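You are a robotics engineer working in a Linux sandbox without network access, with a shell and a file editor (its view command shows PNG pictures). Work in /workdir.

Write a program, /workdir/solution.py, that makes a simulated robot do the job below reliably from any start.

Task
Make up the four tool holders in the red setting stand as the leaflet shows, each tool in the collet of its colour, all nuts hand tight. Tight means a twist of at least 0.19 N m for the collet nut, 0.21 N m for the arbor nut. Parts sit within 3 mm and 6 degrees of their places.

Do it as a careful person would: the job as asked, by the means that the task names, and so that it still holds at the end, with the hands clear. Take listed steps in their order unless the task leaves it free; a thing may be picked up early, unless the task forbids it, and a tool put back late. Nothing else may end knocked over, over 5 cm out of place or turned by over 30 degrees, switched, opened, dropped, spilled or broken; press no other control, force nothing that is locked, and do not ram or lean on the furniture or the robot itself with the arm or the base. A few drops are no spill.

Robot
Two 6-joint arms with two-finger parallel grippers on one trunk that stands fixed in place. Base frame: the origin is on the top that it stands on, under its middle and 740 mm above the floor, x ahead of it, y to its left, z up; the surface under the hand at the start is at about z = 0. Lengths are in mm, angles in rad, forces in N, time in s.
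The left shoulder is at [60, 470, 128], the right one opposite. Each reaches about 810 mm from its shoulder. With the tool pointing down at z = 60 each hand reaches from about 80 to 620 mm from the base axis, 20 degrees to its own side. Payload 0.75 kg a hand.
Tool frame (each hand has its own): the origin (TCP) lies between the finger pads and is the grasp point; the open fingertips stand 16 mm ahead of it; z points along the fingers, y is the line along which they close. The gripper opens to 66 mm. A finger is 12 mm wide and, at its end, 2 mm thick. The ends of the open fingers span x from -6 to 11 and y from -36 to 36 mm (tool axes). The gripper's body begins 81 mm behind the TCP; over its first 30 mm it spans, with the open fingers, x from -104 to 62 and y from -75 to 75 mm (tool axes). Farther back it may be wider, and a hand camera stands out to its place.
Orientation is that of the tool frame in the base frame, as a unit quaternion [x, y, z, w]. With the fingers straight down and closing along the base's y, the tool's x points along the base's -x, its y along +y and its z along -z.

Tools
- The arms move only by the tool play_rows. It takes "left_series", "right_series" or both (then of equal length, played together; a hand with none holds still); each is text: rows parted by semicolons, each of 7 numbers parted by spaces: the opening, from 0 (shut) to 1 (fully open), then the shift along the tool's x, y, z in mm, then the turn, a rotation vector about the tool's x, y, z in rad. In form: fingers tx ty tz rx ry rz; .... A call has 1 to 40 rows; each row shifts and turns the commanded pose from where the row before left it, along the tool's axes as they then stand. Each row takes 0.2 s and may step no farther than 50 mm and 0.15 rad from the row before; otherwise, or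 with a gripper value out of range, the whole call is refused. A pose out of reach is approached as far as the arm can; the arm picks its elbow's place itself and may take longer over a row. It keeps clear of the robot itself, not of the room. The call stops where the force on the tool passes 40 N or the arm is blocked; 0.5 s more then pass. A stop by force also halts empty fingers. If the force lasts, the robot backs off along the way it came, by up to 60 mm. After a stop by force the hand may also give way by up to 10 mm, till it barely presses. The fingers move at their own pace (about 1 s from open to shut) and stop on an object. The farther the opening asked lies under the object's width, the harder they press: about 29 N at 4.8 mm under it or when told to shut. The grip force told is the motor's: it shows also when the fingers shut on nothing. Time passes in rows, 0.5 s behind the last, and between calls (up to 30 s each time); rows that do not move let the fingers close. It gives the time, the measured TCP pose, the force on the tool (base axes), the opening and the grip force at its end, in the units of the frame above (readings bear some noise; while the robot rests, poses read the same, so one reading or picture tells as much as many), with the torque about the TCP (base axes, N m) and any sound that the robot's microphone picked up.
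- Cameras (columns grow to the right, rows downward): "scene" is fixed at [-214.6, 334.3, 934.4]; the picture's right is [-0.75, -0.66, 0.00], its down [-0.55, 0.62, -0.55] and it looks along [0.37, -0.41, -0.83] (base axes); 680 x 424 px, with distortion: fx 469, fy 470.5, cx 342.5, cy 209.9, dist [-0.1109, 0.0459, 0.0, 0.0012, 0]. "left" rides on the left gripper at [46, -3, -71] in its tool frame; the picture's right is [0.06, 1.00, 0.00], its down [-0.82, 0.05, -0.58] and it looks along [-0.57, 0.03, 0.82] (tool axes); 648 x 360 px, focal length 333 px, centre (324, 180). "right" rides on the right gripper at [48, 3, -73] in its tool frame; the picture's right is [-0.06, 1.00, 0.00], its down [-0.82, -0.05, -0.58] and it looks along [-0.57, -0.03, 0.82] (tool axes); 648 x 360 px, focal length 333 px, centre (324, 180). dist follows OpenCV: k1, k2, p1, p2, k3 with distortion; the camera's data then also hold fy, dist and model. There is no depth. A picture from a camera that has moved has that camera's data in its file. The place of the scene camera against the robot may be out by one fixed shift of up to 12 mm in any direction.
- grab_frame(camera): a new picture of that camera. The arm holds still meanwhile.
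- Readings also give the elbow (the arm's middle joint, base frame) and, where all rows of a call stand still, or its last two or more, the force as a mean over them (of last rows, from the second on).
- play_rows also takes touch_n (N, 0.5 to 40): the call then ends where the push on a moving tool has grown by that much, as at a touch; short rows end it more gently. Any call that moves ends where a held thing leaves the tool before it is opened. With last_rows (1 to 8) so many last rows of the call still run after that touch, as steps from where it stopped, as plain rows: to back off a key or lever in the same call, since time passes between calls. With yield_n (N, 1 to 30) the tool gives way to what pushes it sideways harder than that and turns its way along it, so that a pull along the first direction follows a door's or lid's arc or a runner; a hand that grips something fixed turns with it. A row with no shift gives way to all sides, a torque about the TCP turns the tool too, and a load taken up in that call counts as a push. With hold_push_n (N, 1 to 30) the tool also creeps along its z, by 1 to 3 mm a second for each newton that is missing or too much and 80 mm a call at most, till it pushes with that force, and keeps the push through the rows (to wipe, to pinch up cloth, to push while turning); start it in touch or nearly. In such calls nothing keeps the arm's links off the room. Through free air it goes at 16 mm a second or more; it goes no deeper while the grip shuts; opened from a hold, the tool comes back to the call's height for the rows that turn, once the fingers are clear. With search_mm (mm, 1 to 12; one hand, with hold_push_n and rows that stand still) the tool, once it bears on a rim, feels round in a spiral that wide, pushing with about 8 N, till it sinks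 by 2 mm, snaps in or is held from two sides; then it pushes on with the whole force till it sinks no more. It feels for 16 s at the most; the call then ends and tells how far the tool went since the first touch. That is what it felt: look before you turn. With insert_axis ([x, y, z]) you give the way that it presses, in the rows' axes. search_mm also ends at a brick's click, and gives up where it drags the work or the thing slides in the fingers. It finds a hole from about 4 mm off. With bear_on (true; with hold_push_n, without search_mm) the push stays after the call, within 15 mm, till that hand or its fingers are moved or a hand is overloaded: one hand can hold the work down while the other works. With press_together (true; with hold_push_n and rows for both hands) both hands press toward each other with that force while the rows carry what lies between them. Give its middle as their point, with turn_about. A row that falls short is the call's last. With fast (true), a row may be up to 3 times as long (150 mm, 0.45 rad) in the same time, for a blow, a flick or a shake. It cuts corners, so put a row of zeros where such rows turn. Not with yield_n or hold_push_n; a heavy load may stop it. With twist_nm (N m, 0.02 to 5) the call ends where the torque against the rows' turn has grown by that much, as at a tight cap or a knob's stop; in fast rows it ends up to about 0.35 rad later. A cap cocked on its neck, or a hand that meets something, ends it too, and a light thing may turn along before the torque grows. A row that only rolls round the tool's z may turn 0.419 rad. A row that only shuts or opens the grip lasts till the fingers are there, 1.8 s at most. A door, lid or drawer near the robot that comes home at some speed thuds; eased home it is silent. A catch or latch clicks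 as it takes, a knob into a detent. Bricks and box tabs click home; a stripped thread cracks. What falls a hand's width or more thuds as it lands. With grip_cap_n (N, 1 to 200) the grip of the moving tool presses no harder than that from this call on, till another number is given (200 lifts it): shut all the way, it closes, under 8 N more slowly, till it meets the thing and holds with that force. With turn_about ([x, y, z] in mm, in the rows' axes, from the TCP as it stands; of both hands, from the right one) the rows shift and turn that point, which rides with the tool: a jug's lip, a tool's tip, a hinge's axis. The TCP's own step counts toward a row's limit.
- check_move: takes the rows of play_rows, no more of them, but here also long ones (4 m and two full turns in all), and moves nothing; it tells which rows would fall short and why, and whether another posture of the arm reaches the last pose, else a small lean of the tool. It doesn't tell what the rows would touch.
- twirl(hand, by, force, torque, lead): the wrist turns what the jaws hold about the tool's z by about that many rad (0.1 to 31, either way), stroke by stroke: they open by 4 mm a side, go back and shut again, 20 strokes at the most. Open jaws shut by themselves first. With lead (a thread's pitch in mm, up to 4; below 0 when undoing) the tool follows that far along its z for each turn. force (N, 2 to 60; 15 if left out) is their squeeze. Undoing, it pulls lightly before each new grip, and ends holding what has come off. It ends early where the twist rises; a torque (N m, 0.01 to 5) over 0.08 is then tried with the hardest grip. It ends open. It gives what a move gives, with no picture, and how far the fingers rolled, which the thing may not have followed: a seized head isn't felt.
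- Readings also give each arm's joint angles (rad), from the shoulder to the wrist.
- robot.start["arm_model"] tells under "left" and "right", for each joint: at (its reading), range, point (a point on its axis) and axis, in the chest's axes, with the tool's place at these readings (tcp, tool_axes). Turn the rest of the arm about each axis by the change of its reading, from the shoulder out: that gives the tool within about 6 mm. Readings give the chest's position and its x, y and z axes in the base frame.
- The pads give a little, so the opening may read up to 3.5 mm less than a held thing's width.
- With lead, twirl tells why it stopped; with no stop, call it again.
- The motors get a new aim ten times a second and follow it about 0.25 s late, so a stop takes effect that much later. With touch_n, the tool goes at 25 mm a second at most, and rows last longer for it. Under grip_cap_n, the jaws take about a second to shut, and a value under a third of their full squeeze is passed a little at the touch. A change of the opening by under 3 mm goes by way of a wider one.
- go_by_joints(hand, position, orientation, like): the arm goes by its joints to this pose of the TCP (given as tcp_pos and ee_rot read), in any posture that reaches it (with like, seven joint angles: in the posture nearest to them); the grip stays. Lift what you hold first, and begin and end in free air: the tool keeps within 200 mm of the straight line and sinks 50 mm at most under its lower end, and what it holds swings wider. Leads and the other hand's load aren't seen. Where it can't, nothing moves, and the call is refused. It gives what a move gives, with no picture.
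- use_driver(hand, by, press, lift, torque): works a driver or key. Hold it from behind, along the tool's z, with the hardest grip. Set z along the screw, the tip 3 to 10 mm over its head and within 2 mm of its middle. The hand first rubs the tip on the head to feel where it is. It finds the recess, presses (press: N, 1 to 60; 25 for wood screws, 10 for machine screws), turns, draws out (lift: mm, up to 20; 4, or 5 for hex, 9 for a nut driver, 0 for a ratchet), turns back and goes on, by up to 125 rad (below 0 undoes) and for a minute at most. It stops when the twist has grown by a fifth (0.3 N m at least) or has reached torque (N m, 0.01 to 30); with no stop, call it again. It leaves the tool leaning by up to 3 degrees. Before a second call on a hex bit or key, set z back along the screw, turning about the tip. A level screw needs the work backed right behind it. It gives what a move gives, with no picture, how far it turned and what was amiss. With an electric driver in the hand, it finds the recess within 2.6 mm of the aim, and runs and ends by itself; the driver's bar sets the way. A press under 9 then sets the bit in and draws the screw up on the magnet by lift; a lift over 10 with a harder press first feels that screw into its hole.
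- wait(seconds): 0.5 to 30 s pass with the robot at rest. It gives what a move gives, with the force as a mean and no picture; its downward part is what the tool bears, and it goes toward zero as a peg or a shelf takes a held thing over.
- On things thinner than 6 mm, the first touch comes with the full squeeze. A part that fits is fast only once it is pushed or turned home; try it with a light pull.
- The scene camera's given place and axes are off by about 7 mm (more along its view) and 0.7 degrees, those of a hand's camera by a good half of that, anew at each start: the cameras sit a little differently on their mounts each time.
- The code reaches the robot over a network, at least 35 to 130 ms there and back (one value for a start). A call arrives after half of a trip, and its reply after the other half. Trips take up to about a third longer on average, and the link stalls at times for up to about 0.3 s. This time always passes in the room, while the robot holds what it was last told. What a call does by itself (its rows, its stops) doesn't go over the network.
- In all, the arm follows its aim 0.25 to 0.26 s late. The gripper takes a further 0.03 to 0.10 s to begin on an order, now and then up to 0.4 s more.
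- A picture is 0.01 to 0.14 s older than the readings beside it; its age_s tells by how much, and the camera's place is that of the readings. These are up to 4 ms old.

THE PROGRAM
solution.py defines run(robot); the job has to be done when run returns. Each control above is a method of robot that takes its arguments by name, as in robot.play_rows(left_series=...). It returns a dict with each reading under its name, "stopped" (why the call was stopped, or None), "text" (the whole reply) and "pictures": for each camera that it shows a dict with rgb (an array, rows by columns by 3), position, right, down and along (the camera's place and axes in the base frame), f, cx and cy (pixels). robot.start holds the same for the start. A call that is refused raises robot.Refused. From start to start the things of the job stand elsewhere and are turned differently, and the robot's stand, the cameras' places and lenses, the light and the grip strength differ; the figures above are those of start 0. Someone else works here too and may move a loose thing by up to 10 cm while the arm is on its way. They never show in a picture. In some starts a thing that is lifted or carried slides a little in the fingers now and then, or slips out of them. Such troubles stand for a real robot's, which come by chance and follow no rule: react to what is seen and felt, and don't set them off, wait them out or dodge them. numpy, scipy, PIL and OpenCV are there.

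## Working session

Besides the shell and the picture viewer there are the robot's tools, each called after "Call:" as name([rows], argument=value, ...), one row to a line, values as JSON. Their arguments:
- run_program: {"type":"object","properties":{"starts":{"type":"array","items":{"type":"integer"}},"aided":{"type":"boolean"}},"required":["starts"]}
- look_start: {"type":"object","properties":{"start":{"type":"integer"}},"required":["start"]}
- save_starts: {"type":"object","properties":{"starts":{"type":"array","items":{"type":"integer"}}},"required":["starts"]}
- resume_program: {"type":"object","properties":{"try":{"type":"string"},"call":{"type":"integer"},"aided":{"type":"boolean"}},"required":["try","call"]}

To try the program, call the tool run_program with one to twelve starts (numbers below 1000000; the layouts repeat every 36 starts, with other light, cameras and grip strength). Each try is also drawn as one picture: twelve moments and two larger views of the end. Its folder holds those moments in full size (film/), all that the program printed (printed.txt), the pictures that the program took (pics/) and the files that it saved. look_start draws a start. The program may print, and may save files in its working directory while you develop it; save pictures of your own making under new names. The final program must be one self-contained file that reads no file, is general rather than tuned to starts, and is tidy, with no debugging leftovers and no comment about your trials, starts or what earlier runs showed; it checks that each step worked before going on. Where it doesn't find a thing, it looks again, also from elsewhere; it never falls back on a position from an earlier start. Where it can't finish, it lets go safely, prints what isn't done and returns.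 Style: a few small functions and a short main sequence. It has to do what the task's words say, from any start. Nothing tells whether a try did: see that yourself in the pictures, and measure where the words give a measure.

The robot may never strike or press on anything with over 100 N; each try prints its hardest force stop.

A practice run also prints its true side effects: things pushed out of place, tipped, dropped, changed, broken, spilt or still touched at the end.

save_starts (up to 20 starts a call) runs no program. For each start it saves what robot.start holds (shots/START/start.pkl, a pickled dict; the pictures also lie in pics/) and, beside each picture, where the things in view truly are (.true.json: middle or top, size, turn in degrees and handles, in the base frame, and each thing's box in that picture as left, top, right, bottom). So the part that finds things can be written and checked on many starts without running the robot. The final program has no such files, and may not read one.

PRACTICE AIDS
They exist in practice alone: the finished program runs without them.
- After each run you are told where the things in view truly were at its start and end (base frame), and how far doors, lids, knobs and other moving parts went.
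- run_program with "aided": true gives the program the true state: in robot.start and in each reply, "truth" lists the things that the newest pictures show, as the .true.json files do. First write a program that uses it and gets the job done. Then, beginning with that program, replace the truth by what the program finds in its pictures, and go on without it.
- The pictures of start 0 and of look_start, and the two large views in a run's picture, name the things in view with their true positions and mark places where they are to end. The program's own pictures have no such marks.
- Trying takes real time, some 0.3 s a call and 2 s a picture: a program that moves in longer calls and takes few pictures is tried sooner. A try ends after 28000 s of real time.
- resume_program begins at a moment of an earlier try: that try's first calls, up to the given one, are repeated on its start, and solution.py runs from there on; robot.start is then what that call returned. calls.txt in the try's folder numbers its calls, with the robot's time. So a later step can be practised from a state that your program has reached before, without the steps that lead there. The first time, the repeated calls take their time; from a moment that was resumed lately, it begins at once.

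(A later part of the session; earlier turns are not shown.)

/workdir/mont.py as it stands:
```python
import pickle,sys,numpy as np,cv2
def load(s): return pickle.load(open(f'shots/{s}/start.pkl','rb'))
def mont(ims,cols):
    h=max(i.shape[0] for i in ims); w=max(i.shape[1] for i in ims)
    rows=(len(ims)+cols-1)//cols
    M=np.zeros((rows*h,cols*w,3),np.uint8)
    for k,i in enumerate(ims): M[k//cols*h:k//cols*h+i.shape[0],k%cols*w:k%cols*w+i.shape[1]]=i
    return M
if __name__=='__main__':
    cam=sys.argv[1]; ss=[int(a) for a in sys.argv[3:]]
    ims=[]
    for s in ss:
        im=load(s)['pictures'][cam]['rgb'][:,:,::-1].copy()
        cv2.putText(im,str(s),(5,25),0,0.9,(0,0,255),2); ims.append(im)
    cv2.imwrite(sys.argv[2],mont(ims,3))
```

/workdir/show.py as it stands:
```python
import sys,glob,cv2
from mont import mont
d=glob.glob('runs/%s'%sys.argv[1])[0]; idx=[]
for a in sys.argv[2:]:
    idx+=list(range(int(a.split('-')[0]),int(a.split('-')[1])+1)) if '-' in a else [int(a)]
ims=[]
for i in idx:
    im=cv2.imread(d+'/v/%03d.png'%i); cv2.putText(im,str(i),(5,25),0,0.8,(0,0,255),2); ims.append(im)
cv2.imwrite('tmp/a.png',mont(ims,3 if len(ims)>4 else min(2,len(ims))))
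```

```bash
cd /workdir && sed -n '120,260p' runs/026_start19/log.txt | grep -v "   fit" | sed 's/  */ /g; s/\[ /[/g' | cut -c1-200
```

```text
[339.8 c306 p69] target share 0.43 [-0.7 -0.8 0.06]
[341.2 c308 p69] settle 1 [0.81 -0.27 -1.88]
[342.6 c310 p69] settle 1 [0.7 -0.28 -1.62]
[342.6 c311 p70] load arbor pic 69 share 0.65 gap 42.5 [0.02 0.02 0.03 -0. 0. -0.06]
[342.6 c311 p70] believed [246.45 19.67 144.12] tilt 0.3
[342.6 c311 p70] TRUE brush arbor [245.0, 21.0, 144.0] yaw -172.0 tilt 0 [67.0, 222.0]
[344.6 c313 p70] settle 1 [-0.35 0.7 -1.35]
[344.6 c313 p70] put at [-1.07 -0.1 -1.29]
[344.6 c313 p70] TRUE brush arbor [244.0, 23.0, 104.0] yaw -173.0 tilt 1 [27.0, 182.0]
[346.4 c315 p70] let go [-2.18 -0.54 0.55]
[357.8 c326 p71] look arbor pic [70] match 0.43 [-0.23 0.46 0.92] at [246.36 21.56 91.92] [0.01 0. 1. ]
[357.8 c326 p71] TRUE brush arbor [244.0, 23.0, 99.0] yaw -173.0 tilt 0 [22.0, 176.0]
[357.8 c326 p71] PLAN arbor cost 1.3 take 0.7 from [246.4 21.59 98.57] to [245.87 -148.87 99. ] [0. 0. 1.]
[362.2 c330 p72] look arbor pic [71] match 0.00 [-0.29 0.22 -0.87] at [246.07 21.69 91.05] [0.01 0.02 1. ]
[364.0 c334 p73] look arbor pic [72] match 0.42 [-0.95 0.53 0.65] at [245.47 22.1 92.57] [-0. 0. 1.]
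[364.0 c334 p73] TRUE brush arbor [244.0, 23.0, 99.0] yaw -173.0 tilt 0 [22.0, 176.0]
[364.0 c334 p73] TROUBLE the arbor does not show from above
[371.0 c343 p74] look arbor pic [73] match 0.41 [-0. -0.52 -0.77] at [245.46 21.61 91.8 ] [-0. -0. 1.]
[371.0 c343 p74] TRUE brush arbor [244.0, 23.0, 99.0] yaw -173.0 tilt 0 [22.0, 176.0]
[371.0 c343 p74] PLAN arbor cost 0.6 take 0.4 from [245.45 21.6 98.45] to [245.87 -148.87 99. ] [0. 0. 1.]
[375.1 c347 p75] look arbor pic [74] match 0.51 [1.43 -0.73 -1.47] at [246.9 20.88 90.33] [-0. -0. 1.]
[375.1 c347 p75] look arbor pic [73, 74] match 0.38 [0.19 -0.41 0.33] at [245.67 21.18 92.13] [-0.01 0. 1. ]
[377.5 c349 p75] settle 1 [-0.32 -0.04 -1.22]
[380.3 c353 p75] settle 2 [-0.15 -0.74 0.69]
[381.5 c354 p75] gripped arbor right h 32 tilt 0 gap 35.2
[384.1 c356 p75] TROUBLE the arbor has slipped out
[389.1 c361 p75] SEARCH arbor
[396.4 c368 p76] follow up arbor 0.55 [246.93 21.55 100.95]
[402.8 c376 p78] found arbor 0.48 [245.97 20.83 97.07] [0. -0. 1.]
[416.0 c383 p79] look arbor pic [78] match 0.42 [1.19 0.73 1.08] at [247.07 21.49 91.5 ] [0.01 0.01 1. ]
[416.0 c383 p79] TRUE brush arbor [246.0, 23.0, 99.0] yaw -179.0 tilt 0 [22.0, 176.0]
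[416.0 c383 p79] PLAN arbor cost 1.4 take 0.7 from [247.16 21.56 98.15] to [245.87 -148.87 99. ] [0. 0. 1.]
[418.4 c387 p80] look arbor pic [79] match 0.00 [-0.23 0.61 -1.11] at [246.82 22.01 90.39] [0.02 0.02 1. ]
[420.1 c391 p81] look arbor pic [80] match 0.38 [0.34 1.3 1.03] at [247.43 22.76 92.53] [0.01 0.01 1. ]
[420.1 c391 p81] TRUE brush arbor [246.0, 23.0, 99.0] yaw -179.0 tilt 0 [22.0, 176.0]
[420.1 c391 p81] TROUBLE the arbor does not show from above
[427.5 c400 p82] look arbor pic [81] match 0.42 [0.27 -0.57 -0.19] at [247.73 22.25 92.34] [0.01 0.01 1. ]
[427.5 c400 p82] TRUE brush arbor [246.0, 23.0, 99.0] yaw -179.0 tilt 0 [22.0, 176.0]
[427.5 c400 p82] PLAN arbor cost 1.3 take 0.7 from [247.77 22.3 98.98] to [245.87 -148.87 99. ] [0. 0. 1.]
[429.7 c404 p83] look arbor pic [82] match 0.00 [-0.54 0.07 -1.46] at [247.2 22.25 90.87] [0. 0.02 1. ]
[431.6 c408 p84] look arbor pic [83] match 0.38 [-0.48 -0.21 1.87] at [247.3 22.02 94.2 ] [-0. 0.01 1. ]
[431.6 c408 p84] TRUE brush arbor [246.0, 23.0, 99.0] yaw -179.0 tilt 0 [22.0, 176.0]
[431.6 c408 p84] TROUBLE the arbor does not show from above
[438.4 c417 p85] look arbor pic [84] match 0.37 [-0.28 0.57 -2.34] at [247.01 22.64 91.87] [-0. 0. 1.]
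[438.4 c417 p85] TRUE brush arbor [246.0, 23.0, 99.0] yaw -179.0 tilt 0 [22.0, 176.0]
[438.4 c417 p85] PLAN arbor cost 1.3 take 0.7 from [247. 22.66 98.52] to [245.87 -148.87 99. ] [0. 0. 1.]
[440.6 c421 p86] look arbor pic [85] match 0.00 [0.53 -0.09 -0.7 ] at [247.48 22.51 91.17] [0.01 0.01 1. ]
[442.2 c425 p87] look arbor pic [86] match 0.42 [0.43 0.15 0.21] at [247.41 22.8 92.08] [0. 0. 1.]
[442.2 c425 p87] TRUE brush arbor [246.0, 23.0, 99.0] yaw -179.0 tilt 0 [22.0, 176.0]
[442.2 c425 p87] TROUBLE the arbor does not show from above
[449.5 c434 p88] look arbor pic [87] match 0.42 [0.06 -0.18 0.24] at [247.49 22.62 92.32] [0. 0. 1.]
[449.5 c434 p88] TRUE brush arbor [246.0, 23.0, 99.0] yaw -179.0 tilt 0 [22.0, 176.0]
[449.5 c434 p88] PLAN arbor cost 1.3 take 0.7 from [247.49 22.63 98.97] to [245.87 -148.87 99. ] [0. 0. 1.]
[451.8 c438 p89] look arbor pic [88] match 0.00 [0.26 -0.03 -0.88] at [247.7 22.51 91.45] [0.01 0.01 1. ]
[453.7 c442 p90] look arbor pic [89] match 0.40 [-0.03 -0. 0.41] at [247.47 22.62 92.73] [-0. 0. 1.]
[453.7 c442 p90] TRUE brush arbor [246.0, 23.0, 99.0] yaw -179.0 tilt 0 [22.0, 176.0]
[453.7 c442 p90] TROUBLE the arbor does not show from above
[460.6 c451 p91] look arbor pic [90] match 0.41 [-0.27 -0.32 -0.63] at [247.21 22.33 92.09] [-0. -0. 1.]
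[460.6 c451 p91] TRUE brush arbor [246.0, 23.0, 99.0] yaw -179.0 tilt 0 [22.0, 176.0]
[460.6 c451 p91] PLAN arbor cost 0.7 take 0.5 from [247.19 22.31 98.74] to [245.87 -148.87 99. ] [0. 0. 1.]
[465.6 c455 p92] look arbor pic [91] match 0.58 [0.02 -0.87 -0.63] at [247.17 21.42 91.46] [0.01 0. 1. ]
[465.6 c455 p92] look arbor pic [90, 91] match 0.43 [0.25 -0.77 0.45] at [247.49 21.52 92.55] [-0.01 0. 1. ]
[467.7 c457 p92] settle 1 [1.52 0.4 -1.49]
[470.2 c461 p92] settle 2 [-0.39 0.3 2.48]
```

```bash
cd /workdir && python show.py 026_start19 71 72 74 79 91 75; sed -n '136,170p' runs/026_start19/log.txt | grep "   fit" | head -20; sed -n '/c349/,/c361/p' runs/026_start19/held.txt | head; sed -n 395,420p runs/026_start19/log.txt | grep -v "   fit" | cut -c1-420
```

```text
[ 362.2 c330 p72]    fit arbor share 0.45 colour 0.00 grain 0.50
[ 362.2 c330 p72]    fit arbor share 0.43 colour 0.00 grain 0.51
[ 362.2 c330 p72]    fit arbor share 0.37 colour 0.00 grain 0.42
[ 364.0 c334 p73]    fit arbor share 0.42 colour 1.00 grain 0.53
[ 364.0 c334 p73]    fit arbor share 0.41 colour 1.00 grain 0.54
[ 364.0 c334 p73]    fit arbor share 0.42 colour 1.00 grain 0.54
[ 364.0 c334 p73]    fit arbor share 0.39 colour 1.00 grain 0.53
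[ 371.0 c343 p74]    fit arbor share 0.40 colour 1.00 grain 0.52
[ 371.0 c343 p74]    fit arbor share 0.40 colour 1.00 grain 0.53
[ 371.0 c343 p74]    fit arbor share 0.41 colour 1.00 grain 0.54
[ 375.1 c347 p75]    fit arbor share 0.50 colour 0.93 grain 0.56
[ 375.1 c347 p75]    fit arbor share 0.51 colour 0.90 grain 0.56
[ 375.1 c347 p75]    fit arbor share 0.51 colour 0.98 grain 0.57
[ 375.1 c347 p75]    fit arbor share 0.47 colour 0.90 grain 0.56
[ 375.1 c347 p75]    fit arbor share 0.37 colour 1.00 grain 0.53
[ 375.1 c347 p75]    fit arbor share 0.38 colour 1.00 grain 0.53
[ 375.1 c347 p75]    fit arbor share 0.38 colour 1.00 grain 0.54
[ 375.1 c347 p75]    fit arbor share 0.37 colour 1.00 grain 0.54
[ 396.4 c368 p76]    fit arbor share 0.71 colour 0.54 grain 0.71
[ 402.8 c376 p78]    fit arbor share 0.48 colour 1.00 grain 0.50
[ 676.4 c634 p111] look chuck pic [110] match 0.50 [-0.81  0.5   0.52] at [246.43  20.08  84.52] [-0.01  0.02  1.  ]
[ 676.4 c634 p111]    TRUE collet chuck [245.0, 22.0, 77.0] yaw -90.0 tilt 0 [14.0, 140.0]
[ 676.4 c634 p111] SEAT chuck [-0.2  -1.05  0.52] tilt 1.4
[ 676.4 c634 p111] DONE chuck 1
[ 685.4 c641 p112] look chuck pic [111] match 0.40 [-1.27 -0.38  0.92] at [406.09 377.09  23.59] [-0.03 -1.   -0.03]
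[ 685.4 c641 p112]    TRUE collet chuck [404.0, 386.0, 22.0] yaw -92.0 tilt 90 [0.0, 43.0]
[ 685.4 c641 p112] PLAN chuck cost 13.9 take 9.6 from [406.32 384.33  23.84] to [247.01 106.13  99.  ] [0. 0. 1.]
[ 690.9 c645 p113] look chuck pic [112] match 0.35 [ 0.28 -2.04 -0.4 ] at [406.6  375.04  23.46] [-0. -1.  0.]
[ 690.9 c645 p113] look chuck pic [111, 112] match 0.34 [ 0.31 -0.34 -0.96] at [406.39 376.75  22.76] [-0.03 -1.   -0.02]
[ 692.4 c647 p113] settle 1 [ 0.71 -0.47  0.82]
[ 697.7 c657 p113] settle 5 [-0.71 -0.96 -0.17]
[ 699.2 c658 p113] gripped chuck left h 10 tilt -60 gap 44.9
[ 701.1 c661 p114] load chuck pic 113 share 0.54 gap 44.9 [ 0.16  0.22  0.29 -1.3   0.03 -0.87]
[ 701.1 c661 p114] believed [408.46 391.39  78.53] tilt 91.6
[ 701.1 c661 p114]    TRUE collet chuck [406.0, 394.0, 77.0] yaw 128.0 tilt 91 [54.0, 99.0]
[ 705.7 c664 p114]   CALL play_rows [] stopped stopped in row 17 (left hand): the held thing left the tool; the commanded pose is now the measured one |  F[4.3, -2.9, 1.4] T[-0.03, 0.02, -0.03] gap 0.0
[ 705.7 c664 p114] TROUBLE the left arm was stopped on its way
[ 712.3 c669 p114] SEARCH chuck
[ 730.2 c686 p118] follow up chuck 0.49 [248.64 211.86  22.06]
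```

View /workdir/tmp/a.png

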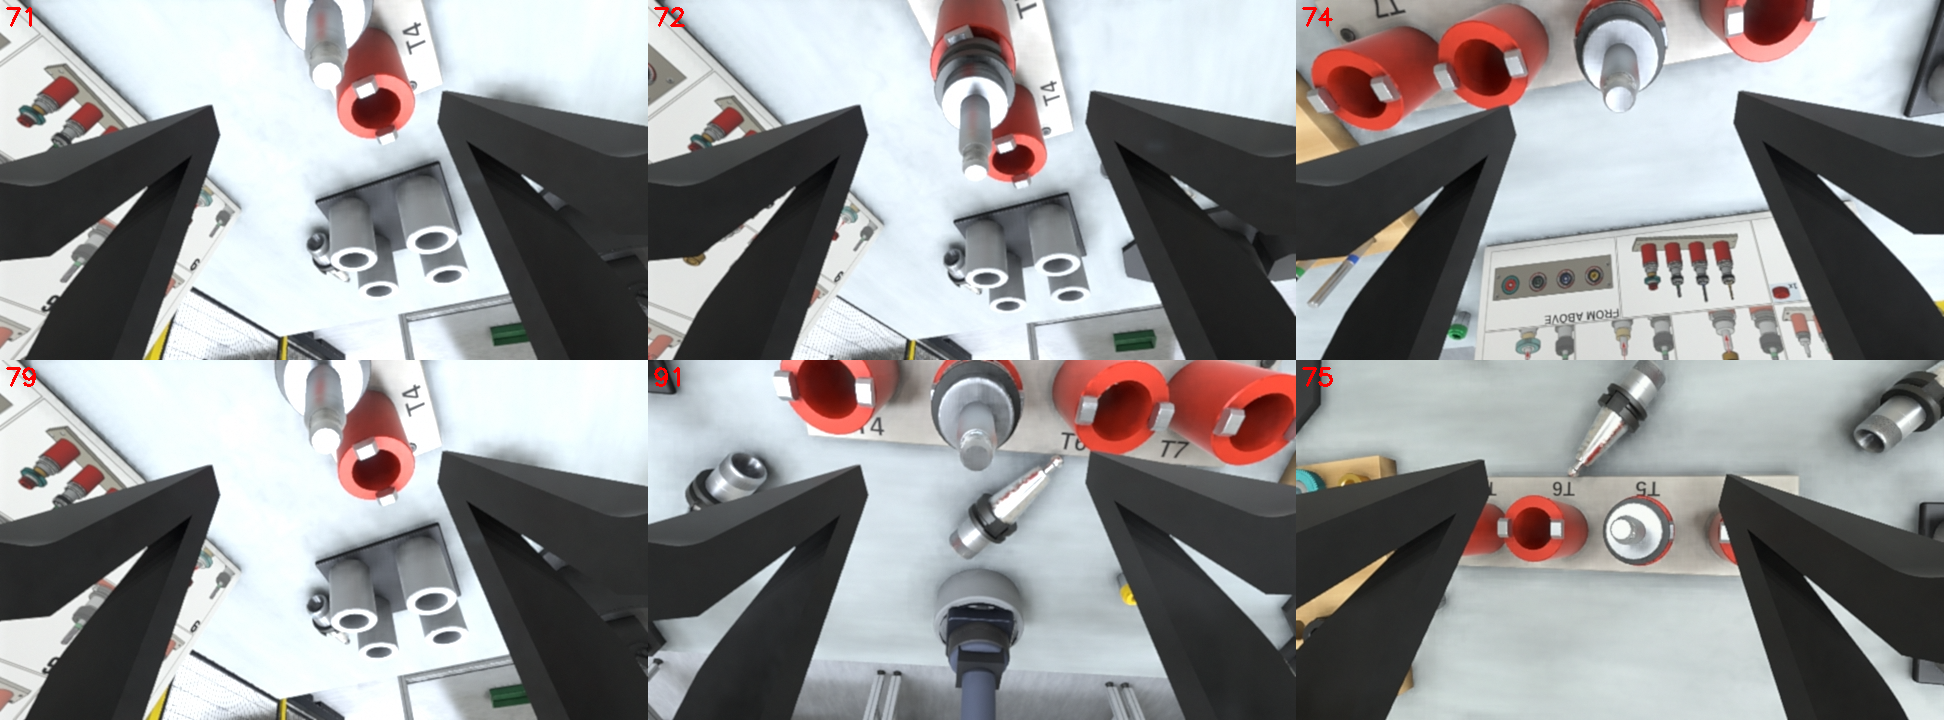

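```bash
cd /workdir && cat src/b_solids.py | sed -n '100,231p'
```

```text
def cutter(radius, height, colour, flutes="steel"):
    return Solid((0, 0, "steel"), (radius, 0, "steel"), (radius, 43.5, colour), (radius, 51.3, "steel"),
                 (radius, 53, flutes), (radius, height, "steel"), (0, height, "steel"))


def socket(radius):
    """The wood around a hole in the board, made for a cutter of some radius."""
    return ring((radius + 0.7,) * 2, (20, 20), 16, "any", "any")


POT = Solid((8, 13, "red"), (26.66, 13, "red"), (26.66, 83.4, "red"), (26.06, 84, "red"), (17.08, 84, "red"))
POT_PITCH = 85.0
CHUCK = holder((16, 19.9), (16, 43.5), (15.55, 55.5), (13.55, 55.5), (9.7, 34.2), (0, 34.2))
ARBOR = holder((17.9, 19.9), (17.9, 34.2), (8, 34.2), (8, 71.6), (5.8, 71.6), (5.8, 83.3), (0, 83.3))
COLLET_NUT = Solid((16, 0, "dark"), (21.25, 0, "dark"), (21.25, 16, "dark"), (19.6, 17.7, "dark"), (19.15, 21.6, "dark"),
                   (11, 21.6, "dark"), (11, 16.3, "dark"), (16, 16.3, "dark"))
BRUSH = Solid((9.05, 0, "steel"), (15.5, 0, "teal"), (27.3, 0.5, "any"), (27.4, 12.5, "teal"), (15.5, 14.2, "steel"), (9.1, 14.2, "steel"))
RACK_POT = Solid((8, 10, "any"), (26.5, 10, "any"), (26.5, 80, "white"), (17.3, 80, "any"))
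RACK_PITCH = 90.0


class Kind:
    """A kind of part. Its mark is the material that it is sought by; the mark's middle lies at some height of its axis."""

    def __init__(self, name, solid, count, mark, mark_height):
        self.name, self.solid, self.count, self.mark, self.mark_height = name, solid, count, mark, mark_height
        self.edge_points, self.tangents, self.face_points, self.signs = map(np.float32, zip(*map(self.aspect, span(0.02, 3.12, 0.2))))

    def aspect(self, lean, count=40):
        """The part as seen at an angle to its axis: edge points, their tangents, and points on (+) and off (-) its mark."""
        eye = np.array([300 * np.sin(lean), 0, 300 * np.cos(lean) + self.mark_height])
        points, tangents, _ = self.solid.edges(eye, 3.0)
        seen = self.solid.cast(eye, unit(points - eye))[0] > length(points - eye) - 1.5
        edges = spread(np.c_[points, tangents][seen], count)
        faces = np.vstack([self.solid.skin, self.solid.skin * [1.3, 1.3, 1]])
        reach, stretch = self.solid.cast(eye, unit(faces - eye))
        seen = reach > length(faces - eye) - 1
        marked = np.isfinite(reach) & (self.solid.material[stretch] == NAMES.index(self.mark))
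        on = faces[seen & marked] if np.any(seen & marked) else self.mark_height * UP[None]
        faces = np.vstack([spread(on, 12), spread(faces[seen & ~marked], 12)])
        return edges[:, :3] - self.mark_height * UP, edges[:, 3:], faces - self.mark_height * UP, np.repeat([1 / 12, -1 / 12], 12)


KINDS = {kind.name: kind for kind in [
    Kind("brush", BRUSH, 1, "teal", 12),
    Kind("arbor nut", ring((7.2, 6.35), (15.2, 15.55), 13.8, "red", "red"), 1, "red", 10),
    Kind("yellow collet", collet(4.3, "yellow"), 1, "yellow", 28),
    Kind("blue collet", collet(5.3, "blue"), 1, "blue", 28),
    Kind("green collet", collet(6.3, "green"), 1, "green", 28),
    Kind("collet nut", COLLET_NUT, 3, "dark", 14),
    Kind("washer", ring((8.6, 8.3), (17.7, 17.9), 9, "steel", "white"), 1, "white", 8),
    Kind("spacer", ring((8.7, 9.1), (15.05, 14.6), 15.9, "brass", "steel"), 1, "brass", 10),
    Kind("reamer", cutter(5, 100, "blue"), 1, "blue", 47),
    Kind("end mill", cutter(6, 83, "green"), 1, "green", 47),
    Kind("drill", cutter(4, 95, "yellow", "brass"), 1, "yellow", 47),
    Kind("arbor", ARBOR, 1, "dark", 10),
    Kind("chuck", CHUCK, 3, "dark", 10),
]}
HOLDERS, NUTS = ("chuck", "arbor"), ("collet nut", "arbor nut")
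EITHER_WAY_UP = ("spacer", "brush", "washer", "arbor nut")
COLLETS, CUTTERS = ("yellow collet", "blue collet", "green collet"), ("drill", "reamer", "end mill")

# Heights of the parts' origins over the table: when fitted, and when the fingers let go of them or begin to screw.
SEATED = {**dict.fromkeys(HOLDERS, 84), **dict.fromkeys(COLLETS + CUTTERS, 118),
          "collet nut": 131, "spacer": 118, "brush": 134, "washer": 148, "arbor nut": 157}
LET_GO = {**SEATED, **dict.fromkeys(HOLDERS, 99), **dict.fromkeys(COLLETS, 125), "collet nut": 137, "arbor nut": 165}
KEY_HEIGHT = 7.0
WEIGHTS = {"chuck": 5.5, "arbor": 6.0, "collet nut": 1.2}


class Thing:
    """A solid at a pose. A part notes whether it is fitted and turned home, a nut also the turns that it is wound on."""

    def __init__(self, name, solid, pose):
        self.name, self.solid, self.pose = name, solid, pose
        self.fitted = self.turned = False
        self.wound = 0.0

    @property
    def centre(self):
        return place(self.pose) + self.solid.middle * self.axis

    @property
    def axis(self):
        return self.pose[:3, Z]

    def at(self, pose):
        return Thing(self.name, self.solid, pose)

    def skin(self):
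        return carried(self.pose, self.solid.skin)

    def top(self):
        return self.skin()[:, Z].max()

    def underside(self):
        return self.skin()[:, Z].min()

    @property
    def foot(self):
        """The point of the axis that enters first."""
        return place(self.pose) + self.solid.bottom * self.axis


def overlap(thing, others):
    """Whether a thing takes up room that another one has."""
    for other in others:
        if length(other.centre - thing.centre) < thing.solid.bound + other.solid.bound:
            between = inverse(other.pose) @ thing.pose
            inside = other.solid.holds(carried(between, thing.solid.skin)), thing.solid.holds(carried(inverse(between), other.solid.skin))
            alike = other.solid is thing.solid or other.name in HOLDERS and thing.name in HOLDERS
            if max(map(np.mean, inside)) > 0.08 or alike and length(other.centre - thing.centre) < max(15, 1.2 * thing.solid.radius):
                return True
    return False


def first_hits(things, eye, rays):
    """For each ray: distance, number of the thing (-1 for none), stretch and material of the first surface."""
    reach = np.full(len(rays), np.inf)
    which, stretch, material = np.full(len(rays), -1), np.full(len(rays), -1), np.zeros(len(rays), int)
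    for number, thing in enumerate(things):
        offset = thing.centre - eye
        near = np.flatnonzero(offset @ offset - np.maximum(rays @ offset, 0) ** 2 < thing.solid.bound ** 2)
        if len(near):
            turn = thing.pose[:3, :3]
            distance, hit = thing.solid.cast((eye - place(thing.pose)) @ turn, rays[near] @ turn)
            nearer = distance < reach[near]
            near, hit = near[nearer], hit[nearer]
            reach[near], which[near], stretch[near], material[near] = distance[nearer], number, hit, thing.solid.material[hit]
    return reach, which, stretch, material
```

```bash
cd /workdir && for s in 18 19; do grep -v "   fit" runs/026_start$s/log.txt | grep -B14 -A6 "TROUBLE the right arm cannot" | sed 's/  */ /g; s/\[ /[/g' | cut -c1-200; echo; done; cat src/d_arm.py src/e_room.py
```

```text
[1443.4 c1406 p165] gripped collet nut right h 20 tilt 0 gap 41.6
[1450.5 c1409 p165] stroke, wound 3.47 False [1.23 -0.93 24.12] gap 41.4
[1452.4 c1411 p165] released [1.23 -0.93 25.45]
[1452.4 c1411 p165] TRUE collet nut [295.0, 22.0, 143.0] yaw -144.0 tilt 0 [132.0, 154.0]
[1463.5 c1428 p165] settle 8 [-0.5 -0.41 -1.35]
[1465.0 c1429 p165] gripped collet nut right h 20 tilt 0 gap 41.6
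[1470.4 c1432 p165] CALL play_rows ['twist_nm'] stopped stopped in row 19 (right hand): the torque grew by the amount asked; the commanded pose is now the measured one | F[-0.3, 1.5, -0.8] T[0.17, 0.0
[1470.4 c1432 p165] stroke, wound 4.03 True [1.89 -0.24 18.87] gap 42.2
[1472.3 c1434 p165] released [2.34 1.15 23.94]
[1472.3 c1434 p165] TRUE collet nut [295.0, 22.0, 142.0] yaw 23.0 tilt 0 [131.0, 153.0]
[1480.7 c1447 p165] settle 6 [-0.11 -0.16 -0.56]
[1482.5 c1448 p165] gripped collet nut right h 20 tilt 0 gap 41.4
[1488.6 c1454 p165] tighten [0. 0.09 0.11 0.29 0.37 0.44 0.56] gap 41.1
[1491.3 c1456 p165] TRUE collet nut [295.0, 22.0, 142.0] yaw 18.0 tilt 0 [131.0, 153.0]
[1491.3 c1456 p165] TROUBLE the right arm cannot reach
[1501.2 c1466 p166] look collet nut pic [165] match 0.61 [-1.4 0.08 -0.22] at [294.46 22.46 130.78] [-0. -0. 1.]
[1501.2 c1466 p166] TRUE collet nut [295.0, 22.0, 142.0] yaw 18.0 tilt 0 [131.0, 153.0]
[1501.2 c1466 p166] SEAT collet nut [-1.88 -0.1 -0.22] tilt 0.3
[1501.2 c1466 p166] DONE collet nut 1
[1505.5 c1470 p167] look collet nut pic [166] match 0.52 [0.14 1.37 -0.59] at [320.18 -451. 23.57] [-0. 0. 1.]
[1505.5 c1470 p167] TRUE collet nut [318.0, -453.0, 35.0] yaw -119.0 tilt 0 [24.0, 46.0]

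[1341.0 c1316 p177] gripped collet nut right h 20 tilt 0 gap 42.1
[1348.1 c1319 p177] stroke, wound 3.53 False [-0.14 -0.93 18.63] gap 42.1
[1350.0 c1321 p177] released [0.61 -0.08 18.78]
[1350.0 c1321 p177] TRUE collet nut [245.0, 22.0, 143.0] yaw -54.0 tilt 0 [132.0, 154.0]
[1354.5 c1324 p177] settle 1 [-0.04 0.47 0.04]
[1356.3 c1325 p177] gripped collet nut right h 20 tilt 0 gap 41.0
[1361.3 c1328 p177] CALL play_rows ['twist_nm'] stopped stopped in row 17 (right hand): the torque grew by the amount asked; the commanded pose is now the measured one | F[0.3, -0.7, -0.3] T[0.1, 0.05
[1361.3 c1328 p177] stroke, wound 4.02 True [-0.63 -0.74 19.44] gap 41.0
[1363.5 c1330 p177] released [-0.31 0.09 22.32]
[1363.5 c1330 p177] TRUE collet nut [245.0, 22.0, 142.0] yaw 135.0 tilt 0 [131.0, 153.0]
[1369.6 c1339 p177] settle 4 [-0.67 0.5 0.51]
[1371.1 c1340 p177] gripped collet nut right h 20 tilt 0 gap 41.5
[1373.1 c1342 p177] tighten [0. 0.11 0.71] gap 41.5
[1374.9 c1344 p177] TRUE collet nut [245.0, 22.0, 142.0] yaw 132.0 tilt 0 [131.0, 153.0]
[1374.9 c1344 p177] TROUBLE the right arm cannot reach
[1386.4 c1354 p178] look collet nut pic [177] match 0.54 [-1.31 0.42 1.15] at [245.54 20.48 132.15] [-0.01 0. 1. ]
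[1386.4 c1354 p178] TRUE collet nut [245.0, 22.0, 142.0] yaw 132.0 tilt 0 [131.0, 153.0]
[1386.4 c1354 p178] SEAT collet nut [-1.09 -0.65 1.15] tilt 0.6
[1386.4 c1354 p178] DONE collet nut 1
[1390.8 c1358 p179] look collet nut pic [178] match 0.47 [-5.65 -3.21 1.16] at [359.48 -315.17 25.12] [-0. -0. 1.]
[1390.8 c1358 p179] TRUE collet nut [363.0, -313.0, 35.0] yaw -173.0 tilt 0 [24.0, 46.0]

# ---------------------------------------------------------------- arms

UPPER_ARM, FOREARM, HAND = np.array([59.55, 0, 300.0]), 300.0, 199.9
ELBOW_SET = np.arctan2(UPPER_ARM[X], UPPER_ARM[Z])
# The joints stay in these ranges, clear of their stops, a straight elbow and a straight wrist.
JOINT_LOW = np.array([-2.2, -1.6, 0.42, -2.9, 0.2, -2.95])
JOINT_HIGH = np.array([2.2, 1.17, 2.9, 2.9, 2.14, 2.95])
# By friction each joint trails its command by so much, and by a share of its sag on top.
FRICTION, LOAD_FRICTION = np.array([0.004, 0.002, 0.007, 0.002, 0.002, 0.004]), np.array([0, 0.62, 0.15, 0, 0, 0])
STIFFNESS = np.array([43.0, 265.0, 227.0, 40.0, 37.0, 20.0])   # N m for each rad
OPEN = 66.0


def link_poses(joints):
    """Poses of the forearm and of the tool in the shoulder's frame."""
    q = np.moveaxis(joints, -1, 0)
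    forearm = spin(Z, q[0]) @ spin(Y, q[1]) @ shift(UPPER_ARM) @ spin(Y, q[2])
    return forearm, forearm @ shift(FOREARM * UP) @ spin(Z, q[3]) @ spin(Y, q[4]) @ spin(Z, q[5]) @ shift(HAND * UP)


def joints_for(tool):
    """Joints for tool poses in the shoulder's frame; NaN where the wrist is out of reach."""
    wrist = place(tool) - HAND * tool[..., :3, Z]
    out, upper = length(wrist[..., :2]), length(UPPER_ARM)
    cosine = (length(wrist) ** 2 - upper ** 2 - FOREARM ** 2) / (2 * upper * FOREARM)
    bend = np.arccos(np.where((np.abs(cosine) < 1) & (out > 90), cosine, np.nan))
    waist = np.arctan2(wrist[..., Y], wrist[..., X])
    lean = np.arctan2(out, wrist[..., Z]) - np.arctan2(FOREARM * np.sin(bend), upper + FOREARM * np.cos(bend))
    m = spin(Y, -lean - bend) @ spin(Z, -waist) @ tool
    return np.stack([waist, lean - ELBOW_SET, bend + ELBOW_SET, np.arctan2(m[..., 1, 2], m[..., 0, 2]),
                     np.arccos(np.clip(m[..., 2, 2], -1, 1)), np.arctan2(m[..., 2, 1], -m[..., 2, 0])], -1)


def sag(joints):
    """How far gravity pulls the joints beyond their commands."""
    q = np.moveaxis(joints, -1, 0)
    upper, fore = np.sin(q[1] + ELBOW_SET), np.sin(q[1] + q[2])
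    pitch = np.cos(q[1] + q[2]) * np.cos(q[3]) * np.sin(q[4]) + fore * np.cos(q[4])
    return np.stack([0 * fore, 0.010 * upper + 0.009 * fore + 0.003 * pitch, 0.012 * fore + 0.004 * pitch,
                     0 * fore, 0.006 * pitch, 0 * fore], -1)


def sag_by_load(joints, middle):
    """How far each newton of a load at a point of the tool's frame pulls the joints."""
    nudged = joints[..., None, :] + 0.001 * np.eye(7, 6)
    height = carried(link_poses(nudged)[1], middle[None])[..., 0, Z]
    return (height[..., 6:] - height[..., :6]) / STIFFNESS


def straight(start, end, step=12.0):
    """Poses from one to another along a line, the first left out."""
    twist = to_twist(inverse(start) @ end)
    count = int(max(length(twist[3:]) / step, length(twist[:3]) / 0.148)) + 1
    return start @ from_twist(np.linspace(0, 1, count + 1)[1:, None] * twist)


class Arm:
    """One arm with its gripper and camera. Poses and joints are the true ones, as far as the calibration knows them."""

    def __init__(self, robot, side):
        self.robot, self.side = robot, side
        self.sign = 1 if side == "left" else -1
        self.built_shoulder = np.add(robot.start["arm_model"][side]["point"][1], robot.start["chest position"])
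        self.read(robot.start)
        picture = robot.start["pictures"][side]
        camera = shift(picture["position"])
        camera[:3, :3] = Rotation.from_matrix(np.transpose([picture["right"], picture["down"], picture["along"]])).as_matrix()
        self.built_mount = inverse(self.told) @ camera
        self.lens = Lens(picture)
        self.set_errors(np.zeros(15))
        self.opening = OPEN
        self.held, self.in_hand, self.grip = None, None, None
        self.mishaps = np.zeros((0, 6))
        self.forget_command()

    def set_errors(self, errors):
        """Takes the joints' offsets (6), the twist of the camera on its mount (6) and the shoulder's shift (3)."""
        self.errors, self.offsets = errors, errors[:6]
        self.mount = self.built_mount @ from_twist(errors[6:12])
        self.base = shift(self.built_shoulder + errors[12:])

    def read(self, reply):
        self.angles = reply[self.side + "_joint angles"]
        self.reading = np.delete(self.angles, 2) * [-self.sign, 1, 1, -self.sign, 1, -self.sign]
        self.told = shift(reply[self.side + "_tcp_pos"])
        self.told[:3, :3] = Rotation.from_quat(reply[self.side + "_ee_rot"]).as_matrix()
        self.gap, self.torque = reply[self.side + "_finger_gap"], np.array(reply[self.side + "_ft_torque"])
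        return reply

    def sag(self, joints):
        if self.held is None:
            return sag(joints)
        return sag(joints) + WEIGHTS.get(self.held.name, 0.5) * sag_by_load(joints, self.held.at(self.in_hand).centre)

    def friction(self, joints):
        return FRICTION + LOAD_FRICTION * np.abs(self.sag(joints))

    def take(self, thing, in_hand):
        """Notes what the hand holds from now on, if anything."""
        before = self.sag(self.reading)
        self.held, self.in_hand = thing, in_hand
        self.bias = self.bias + before - self.sag(self.reading)

    def forget_command(self):
        """After a stop or a push the robot's command lies somewhere near the measured pose."""
        self.command, self.command_known, self.bias = self.reading, False, -self.sag(self.reading)

    def renew_command(self):
        """Gives the robot a known command that holds the arm where it is. This needs free air around the hand."""
        command = self.reading - self.sag(self.reading)
        goal = self.told @ inverse(link_poses(self.reading)[1]) @ link_poses(command)[1]
        with suppress(self.robot.Refused):
            self.read(self.robot.go_by_joints(hand=self.side, position=place(goal).tolist(), like=list(self.angles),
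                                              orientation=Rotation.from_matrix(goal[:3, :3]).as_quat().tolist()))
            self.command, self.command_known, self.bias = command, True, -self.sag(self.reading)

    def holds(self):
        """Whether the fingers are shut on something as wide as their grip expects."""
        return self.opening == 0 and self.grip.width - 5.5 < self.gap < self.grip.width + 3

    @property
    def load(self):
        """The held part, where it is now."""
        return self.held.at(self.tool @ self.in_hand)

    @property
    def joints(self):
        return self.reading + self.offsets

    @property
    def tool(self):
        return self.tool_at(self.joints)

    def tool_at(self, joints):
        return self.base @ link_poses(joints)[1]

    def solve(self, tool, margin=0.0):
        """Joints for tool poses; NaN where they cannot be reached with a margin."""
        joints = joints_for(inverse(self.base) @ tool)
        reading = joints - self.offsets
        return np.where(((reading > JOINT_LOW + margin) & (reading < JOINT_HIGH - margin)).all(-1)[..., None], joints, np.nan)

    def row(self, step=np.zeros(6)):
        return " ".join(f"{value:.5f}" for value in (self.opening / OPEN, *step[3:], *step[:3]))

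    def rows(self, poses):
        return [self.row(step) for step in to_twist(inverse(poses[:-1]) @ poses[1:])]

    def commanded_poses(self, commands):
        """Poses that lead through commanded joints in steps that are small enough for a row."""
        poses = [link_poses(self.command)[1]]
        for pose in link_poses(commands)[1]:
            poses.extend(straight(poses[-1], pose, 49.0))
        return np.array(poses)

    def allowed(self, poses):
        """Whether the robot finds the way through commanded poses in reach and clear of its own body."""
        rows = self.rows(poses[np.unique(np.linspace(0, len(poses) - 1, 41).astype(int))])
        try:
            return "every row is in reach" in self.robot.check_move(**{self.side + "_series": ";".join(rows)})["text"]
        except self.robot.Refused:
            return False

    def play(self, rows, **options):
        for first in range(0, len(rows), 40):
            reply = self.read(self.robot.play_rows(**{self.side + "_series": ";".join(rows[first:first + 40])}, **options))
            if reply["stopped"]:
                break
        if reply["stopped"] or "hold_push_n" in options:
            self.forget_command()
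        return reply

    def commands_for(self, path):
        """Commands that take the arm through joints, leading each joint by its friction."""
        path = np.vstack([self.joints, path]) - self.offsets
        leads = [np.clip((self.command - self.reading - self.bias) / self.friction(self.reading), -1, 1)]
        for step in np.diff(path, axis=0):
            leads.append(np.where(np.abs(step) > 0.001, np.sign(step), leads[-1]))
        return (path + self.bias + self.sag(self.reading) - self.sag(path) + leads * self.friction(path))[1:], leads[-1]

    def follow(self, path, free=True):
        """Moves through joints and tells whether it got there. In free air the joints' pull is learned anew."""
        start, (commands, lead) = self.reading, self.commands_for(path)
        poses = self.commanded_poses(commands)
        if not self.allowed(poses) or self.play(self.rows(poses))["stopped"]:
            self.mishaps = np.vstack([self.mishaps, path[-1]])
            return False
        self.command = commands[-1]
        self.bias = self.bias + self.sag(start) - self.sag(self.reading)
        lag, friction = self.command - self.reading, self.friction(self.reading)
        if free:
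            moved = ((self.reading - start) * lead > 0.002) | (np.abs(self.reading - start) > 0.03)
            self.bias = np.clip(np.where(moved, (self.bias + lag - lead * friction) / 2, self.bias), lag - friction, lag + friction)
        return np.abs(lag).max() < 0.25

    def shunned(self, joints):
        """A cost for postures near those at which something went wrong."""
        return 8 * np.exp(-(length(joints[:, None] - self.mishaps) / 0.3) ** 2).sum(1)

    def look(self):
        picture = self.robot.grab_frame(camera=self.side)["pictures"][self.side]
        return View(self, np.ascontiguousarray(picture["rgb"]), self.reading, self.gap)

    def roll(self, angle, step=0.4, **options):
        """Turns the tool about its own axis. Tells whether it was stopped."""
        count = int(abs(angle) / step) + 1
        self.command = self.command + angle * np.eye(6)[5]
        return bool(self.play([self.row(np.r_[0, 0, angle / count, 0, 0, 0])] * count, **options)["stopped"])

    def set_opening(self, opening):
        self.opening = float(np.clip(opening, 0, OPEN))
        self.play([self.row()])

    def release(self, opening):
        """Opens the fingers, once the arm neither presses nor pulls."""
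        poses = self.commanded_poses((self.reading + self.bias)[None])
        self.command = self.reading + self.bias
        self.play(self.rows(poses))
        self.set_opening(opening)


# ---------------------------------------------------------------- free space and travel

def box(low, high, step=15):
    """Points on the faces of a box."""
    points = grid(*[span(a, b, step) for a, b in zip(low, high)])
    return points[((points == low) | (points == high)).any(1)]


HAND_POINTS = np.vstack([box((-24, -75, -100), (24, 75, -80), 17),      # rail
                         box((36, -18, -92), (62, 18, -68), 18),        # camera
                         box((-118, -27, -134), (-45, 27, -98), 19),    # bracket
                         [(45 * np.cos(a), 45 * np.sin(a), z) for a in circle(8) for z in (-140, -180, -220)]])
FINGER_POINTS = np.array([(x, y, z) for z in (16, 8, 0, -10, -22, -35, -48, -60, -72) for wide in [min(1, (16 - z) / 64)]
                          for x in span(-3 - 23 * wide, 9 + 17 * wide, 14) for y in span(0, 3 + 22 * wide, 14)])


def finger_points(opening):
    finger = FINGER_POINTS + [0, opening / 2, 0]
    return np.vstack([finger, finger * [1, -1, 1]])


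FOREARM_POINTS = np.array([(40 * np.cos(a), 40 * np.sin(a), z) for a in circle(6) for z in span(100, 300, 50)])


class Heights:
    """How high the table and all that stands on it rise, widened by several margins. None is kept from a given floor."""
    CELL, CORNER, SHAPE = 2.5, np.array([-300.0, -1000.0]), (500, 800)
    MARGINS = np.array([0, 2.5, 5, 10, 15, 25])

    def __init__(self, points, floor=-np.inf):
        top = np.zeros(self.SHAPE, np.float32)
        np.maximum.at(top, self.cells(points), points[:, Z].astype(np.float32))
        top = cv2.morphologyEx(top, cv2.MORPH_CLOSE, np.ones((3, 3), np.uint8))
        ground = np.minimum(top, floor)
        top[top <= floor] = -99
        layers = [top]
        for more in np.diff(self.MARGINS):
            size = 2 * int(more / self.CELL) + 1
            layers.append(cv2.dilate(layers[-1], cv2.getStructuringElement(cv2.MORPH_ELLIPSE, (size, size))) + np.float32(more))
        self.layers = np.maximum(np.dstack(layers), ground[..., None])

    def cells(self, points):
        index = np.clip(np.round((points[..., :2] - self.CORNER) / self.CELL), 0, np.array(self.SHAPE) - 1).astype(int)
        return index[..., 0], index[..., 1]

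    def top(self, points):
        return self.layers[(*self.cells(points), 0)]

    def clearance(self, points):
        """The widest margin that each set of points keeps; below zero where it touches."""
        kept = (points[..., 2:] > self.layers[self.cells(points)]).all(-2).sum(-1)
        return np.r_[-2.5, self.MARGINS][kept]

    def hides(self, eye, points):
        """Whether something stands between the eye and each point."""
        line = points[..., None, :] + np.linspace(0.04, 0.8, 20)[:, None] * (eye - points)[..., None, :]
        return (line[..., Z] < self.top(line)).any(-1)


def disc(x, y, radius, height):
    points = grid(span(-radius, radius, 4), span(-radius, radius, 4), [height])
    return points[length(points[:, :2]) <= radius] + [x, y, 0]


def body_points(arm, joints):
    forearm, tool = link_poses(joints)
    return np.concatenate([carried(arm.base @ tool, HAND_POINTS), carried(arm.base @ forearm, FOREARM_POINTS)], 1)


def arm_clearance(arm, heights, joints, opening, load=np.zeros((0, 3))):
    """Clearance of the forearm, the hand and the points of a load (in the tool's frame) at each of the joints."""
    ahead = np.vstack([finger_points(opening), load])
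    return np.concatenate([np.minimum(heights.clearance(body_points(arm, part)), heights.clearance(carried(arm.tool_at(part), ahead)))
                           for part in np.array_split(joints, len(joints) // 200 + 1)])


def foot_gap(arm, tools):
    """How far the hand stays out of the zone that the robot keeps free around the arm's own foot."""
    points = carried(inverse(arm.base) @ tools, grid([0], [-41, 41], [-66, -33]))
    return np.hypot(np.maximum(length(points[..., :2]) - 80, 0), np.maximum(points[..., Z] + 52, 0)).min(-1) - 56


def joint_line(corners, step=0.04):
    return np.vstack([corners[:1]] + [np.linspace(a, b, int(np.abs(b - a).max() / step) + 2)[1:] for a, b in zip(corners, corners[1:])])


def paced(path, pace):
    """The joints of a path that lie a row apart; a pace of 1 is the full speed."""
    poses = link_poses(path)[1]
    steps = to_twist(inverse(poses[:-1]) @ poses[1:])
    effort = np.r_[0, np.cumsum(np.maximum(length(steps[:, :3]) / 0.13, length(steps[:, 3:]) / 43) + 1e-9)]
    marks = np.linspace(0, effort[-1], int(effort[-1] / pace) + 2)[1:]
    return np.transpose([np.interp(marks, effort, column) for column in path.T])


def raised(arm, joints, rise):
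    """The same wrist, drawn up and in."""
    tool = arm.tool_at(joints)
    inward = unit((place(arm.base) - place(tool)) * [1, 1, 0])
    options = arm.solve(shift(rise * UP + np.arange(0, 200, 15)[:, None] * inward) @ tool)
    options = options[options[:, 2] > min(0.8, joints[2])]
    return options[0] if len(options) else joints


def ways(arm, goal):
    """Yields ways to the joints as lists of corners: first the direct ones, then some roundabout ones."""
    start, rng = arm.joints, np.random.default_rng(len(arm.mishaps))
    yield [start, goal]
    for rise in (40, 90, 160):
        first, last = raised(arm, start, rise), raised(arm, goal, rise)
        yield [start, first, last, goal]
        yield [start, first, raised(arm, (first + last) / 2, rise), last, goal]
        yield [start, first, *[np.r_[joints[0], -0.5, 1.5, joints[3:]] for joints in (first, last)], last, goal]
    for _ in range(40):
        first, last = (raised(arm, joints, rng.uniform(20, 160)) for joints in (start, goal))
        middle = first + rng.uniform() * (last - first) + rng.normal([0, -0.3, -0.2, 0, 0, 0], [0.3, 0.3, 0.3, 0.4, 0.4, 0.4])
        yield [start, first, np.clip(middle, JOINT_LOW + [0.1, 0.1, 0.35, 0.1, 0.1, 0.1], JOINT_HIGH - 0.1), last, goal]


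def routes(arm, heights, goal):
    """Yields paths to the joints that keep clear of everything: those with room to spare, then the tight ones."""
    load = np.zeros((0, 3)) if arm.held is None else carried(arm.in_hand, arm.held.solid.skin[::15])
    tight = []
    for corners in ways(arm, goal):
        path = joint_line(np.array(corners))
        kept = arm_clearance(arm, heights, path, max(arm.gap, arm.opening), load)
        tool = place(arm.tool_at(path))
        away = length(tool - tool[0]), length(tool - tool[-1])
        wanted = np.minimum(25, np.minimum(kept[0] + away[0] / 5, kept[-1] + away[1] / 5))
        shortfall = np.maximum(wanted - 5 - kept, 0).sum()
        if shortfall == 0:
            yield path
        elif not np.any((kept < 0) & (wanted > 15)):
            tight.append((shortfall + 30 * np.sum(kept < 0) + len(path) / 5, path))
    yield from (path for _, path in sorted(tight, key=lambda entry: entry[0])[:5])


def travel(arm, heights, goal, pace=1.0):
    if not arm.command_known:
        arm.renew_command()
    arm.bias = -arm.sag(arm.reading)
    for path in routes(arm, heights, goal):
        path = paced(path, pace)
        if arm.allowed(arm.commanded_poses(arm.commands_for(path)[0])):
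            if arm.follow(path):
                return
            raise Trouble("the %s arm was stopped on its way" % arm.side)
    arm.mishaps = np.vstack([arm.mishaps, goal])
    raise Trouble("there is no free way for the %s arm" % arm.side)


def glide(arm, goal, step=15.0, free=True):
    """Moves the tool along a line."""
    path = arm.solve(straight(arm.tool, goal, step))
    if np.isnan(path).any() or np.abs(np.diff(np.vstack([arm.joints, path]), axis=0)).max() > 0.8:
        arm.mishaps = np.vstack([arm.mishaps, arm.joints])
        raise Trouble("the %s arm cannot reach" % arm.side)
    if not arm.follow(path, free):
        raise Trouble("the %s hand was stopped" % arm.side)


def settle(arm, goal, tolerance=1.0, point=np.zeros(3), step=15.0):
    """Brings the tool to a pose in free air, correcting till a point of its frame is in place.

    Height counts half. Returns how far off the point stays.
    """
    misses = []
    for _ in range(8):
        glide(arm, goal, step)
        misses.append(carried(arm.tool, point[None])[0] - carried(goal, point[None])[0])
        blocked = len(misses) > 2 and length(misses[-1]) > 4 and length(np.ptp(misses[-3:], axis=0)) < 2
        if blocked or length(misses[-1] * [1, 1, 0.5]) < tolerance:
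            break
    dbg("settle", len(misses), misses[-1])
    return length(misses[-1] * [1, 1, 0.5])


def descend(arm):
    """Lowers the hand till it, or what it holds, rests on something."""
    for _ in range(30):
        height = arm.tool[Z, 3]
        glide(arm, shift(-12 * UP) @ arm.tool, 6, free=False)
        if arm.tool[Z, 3] > height - 4:
            return
```

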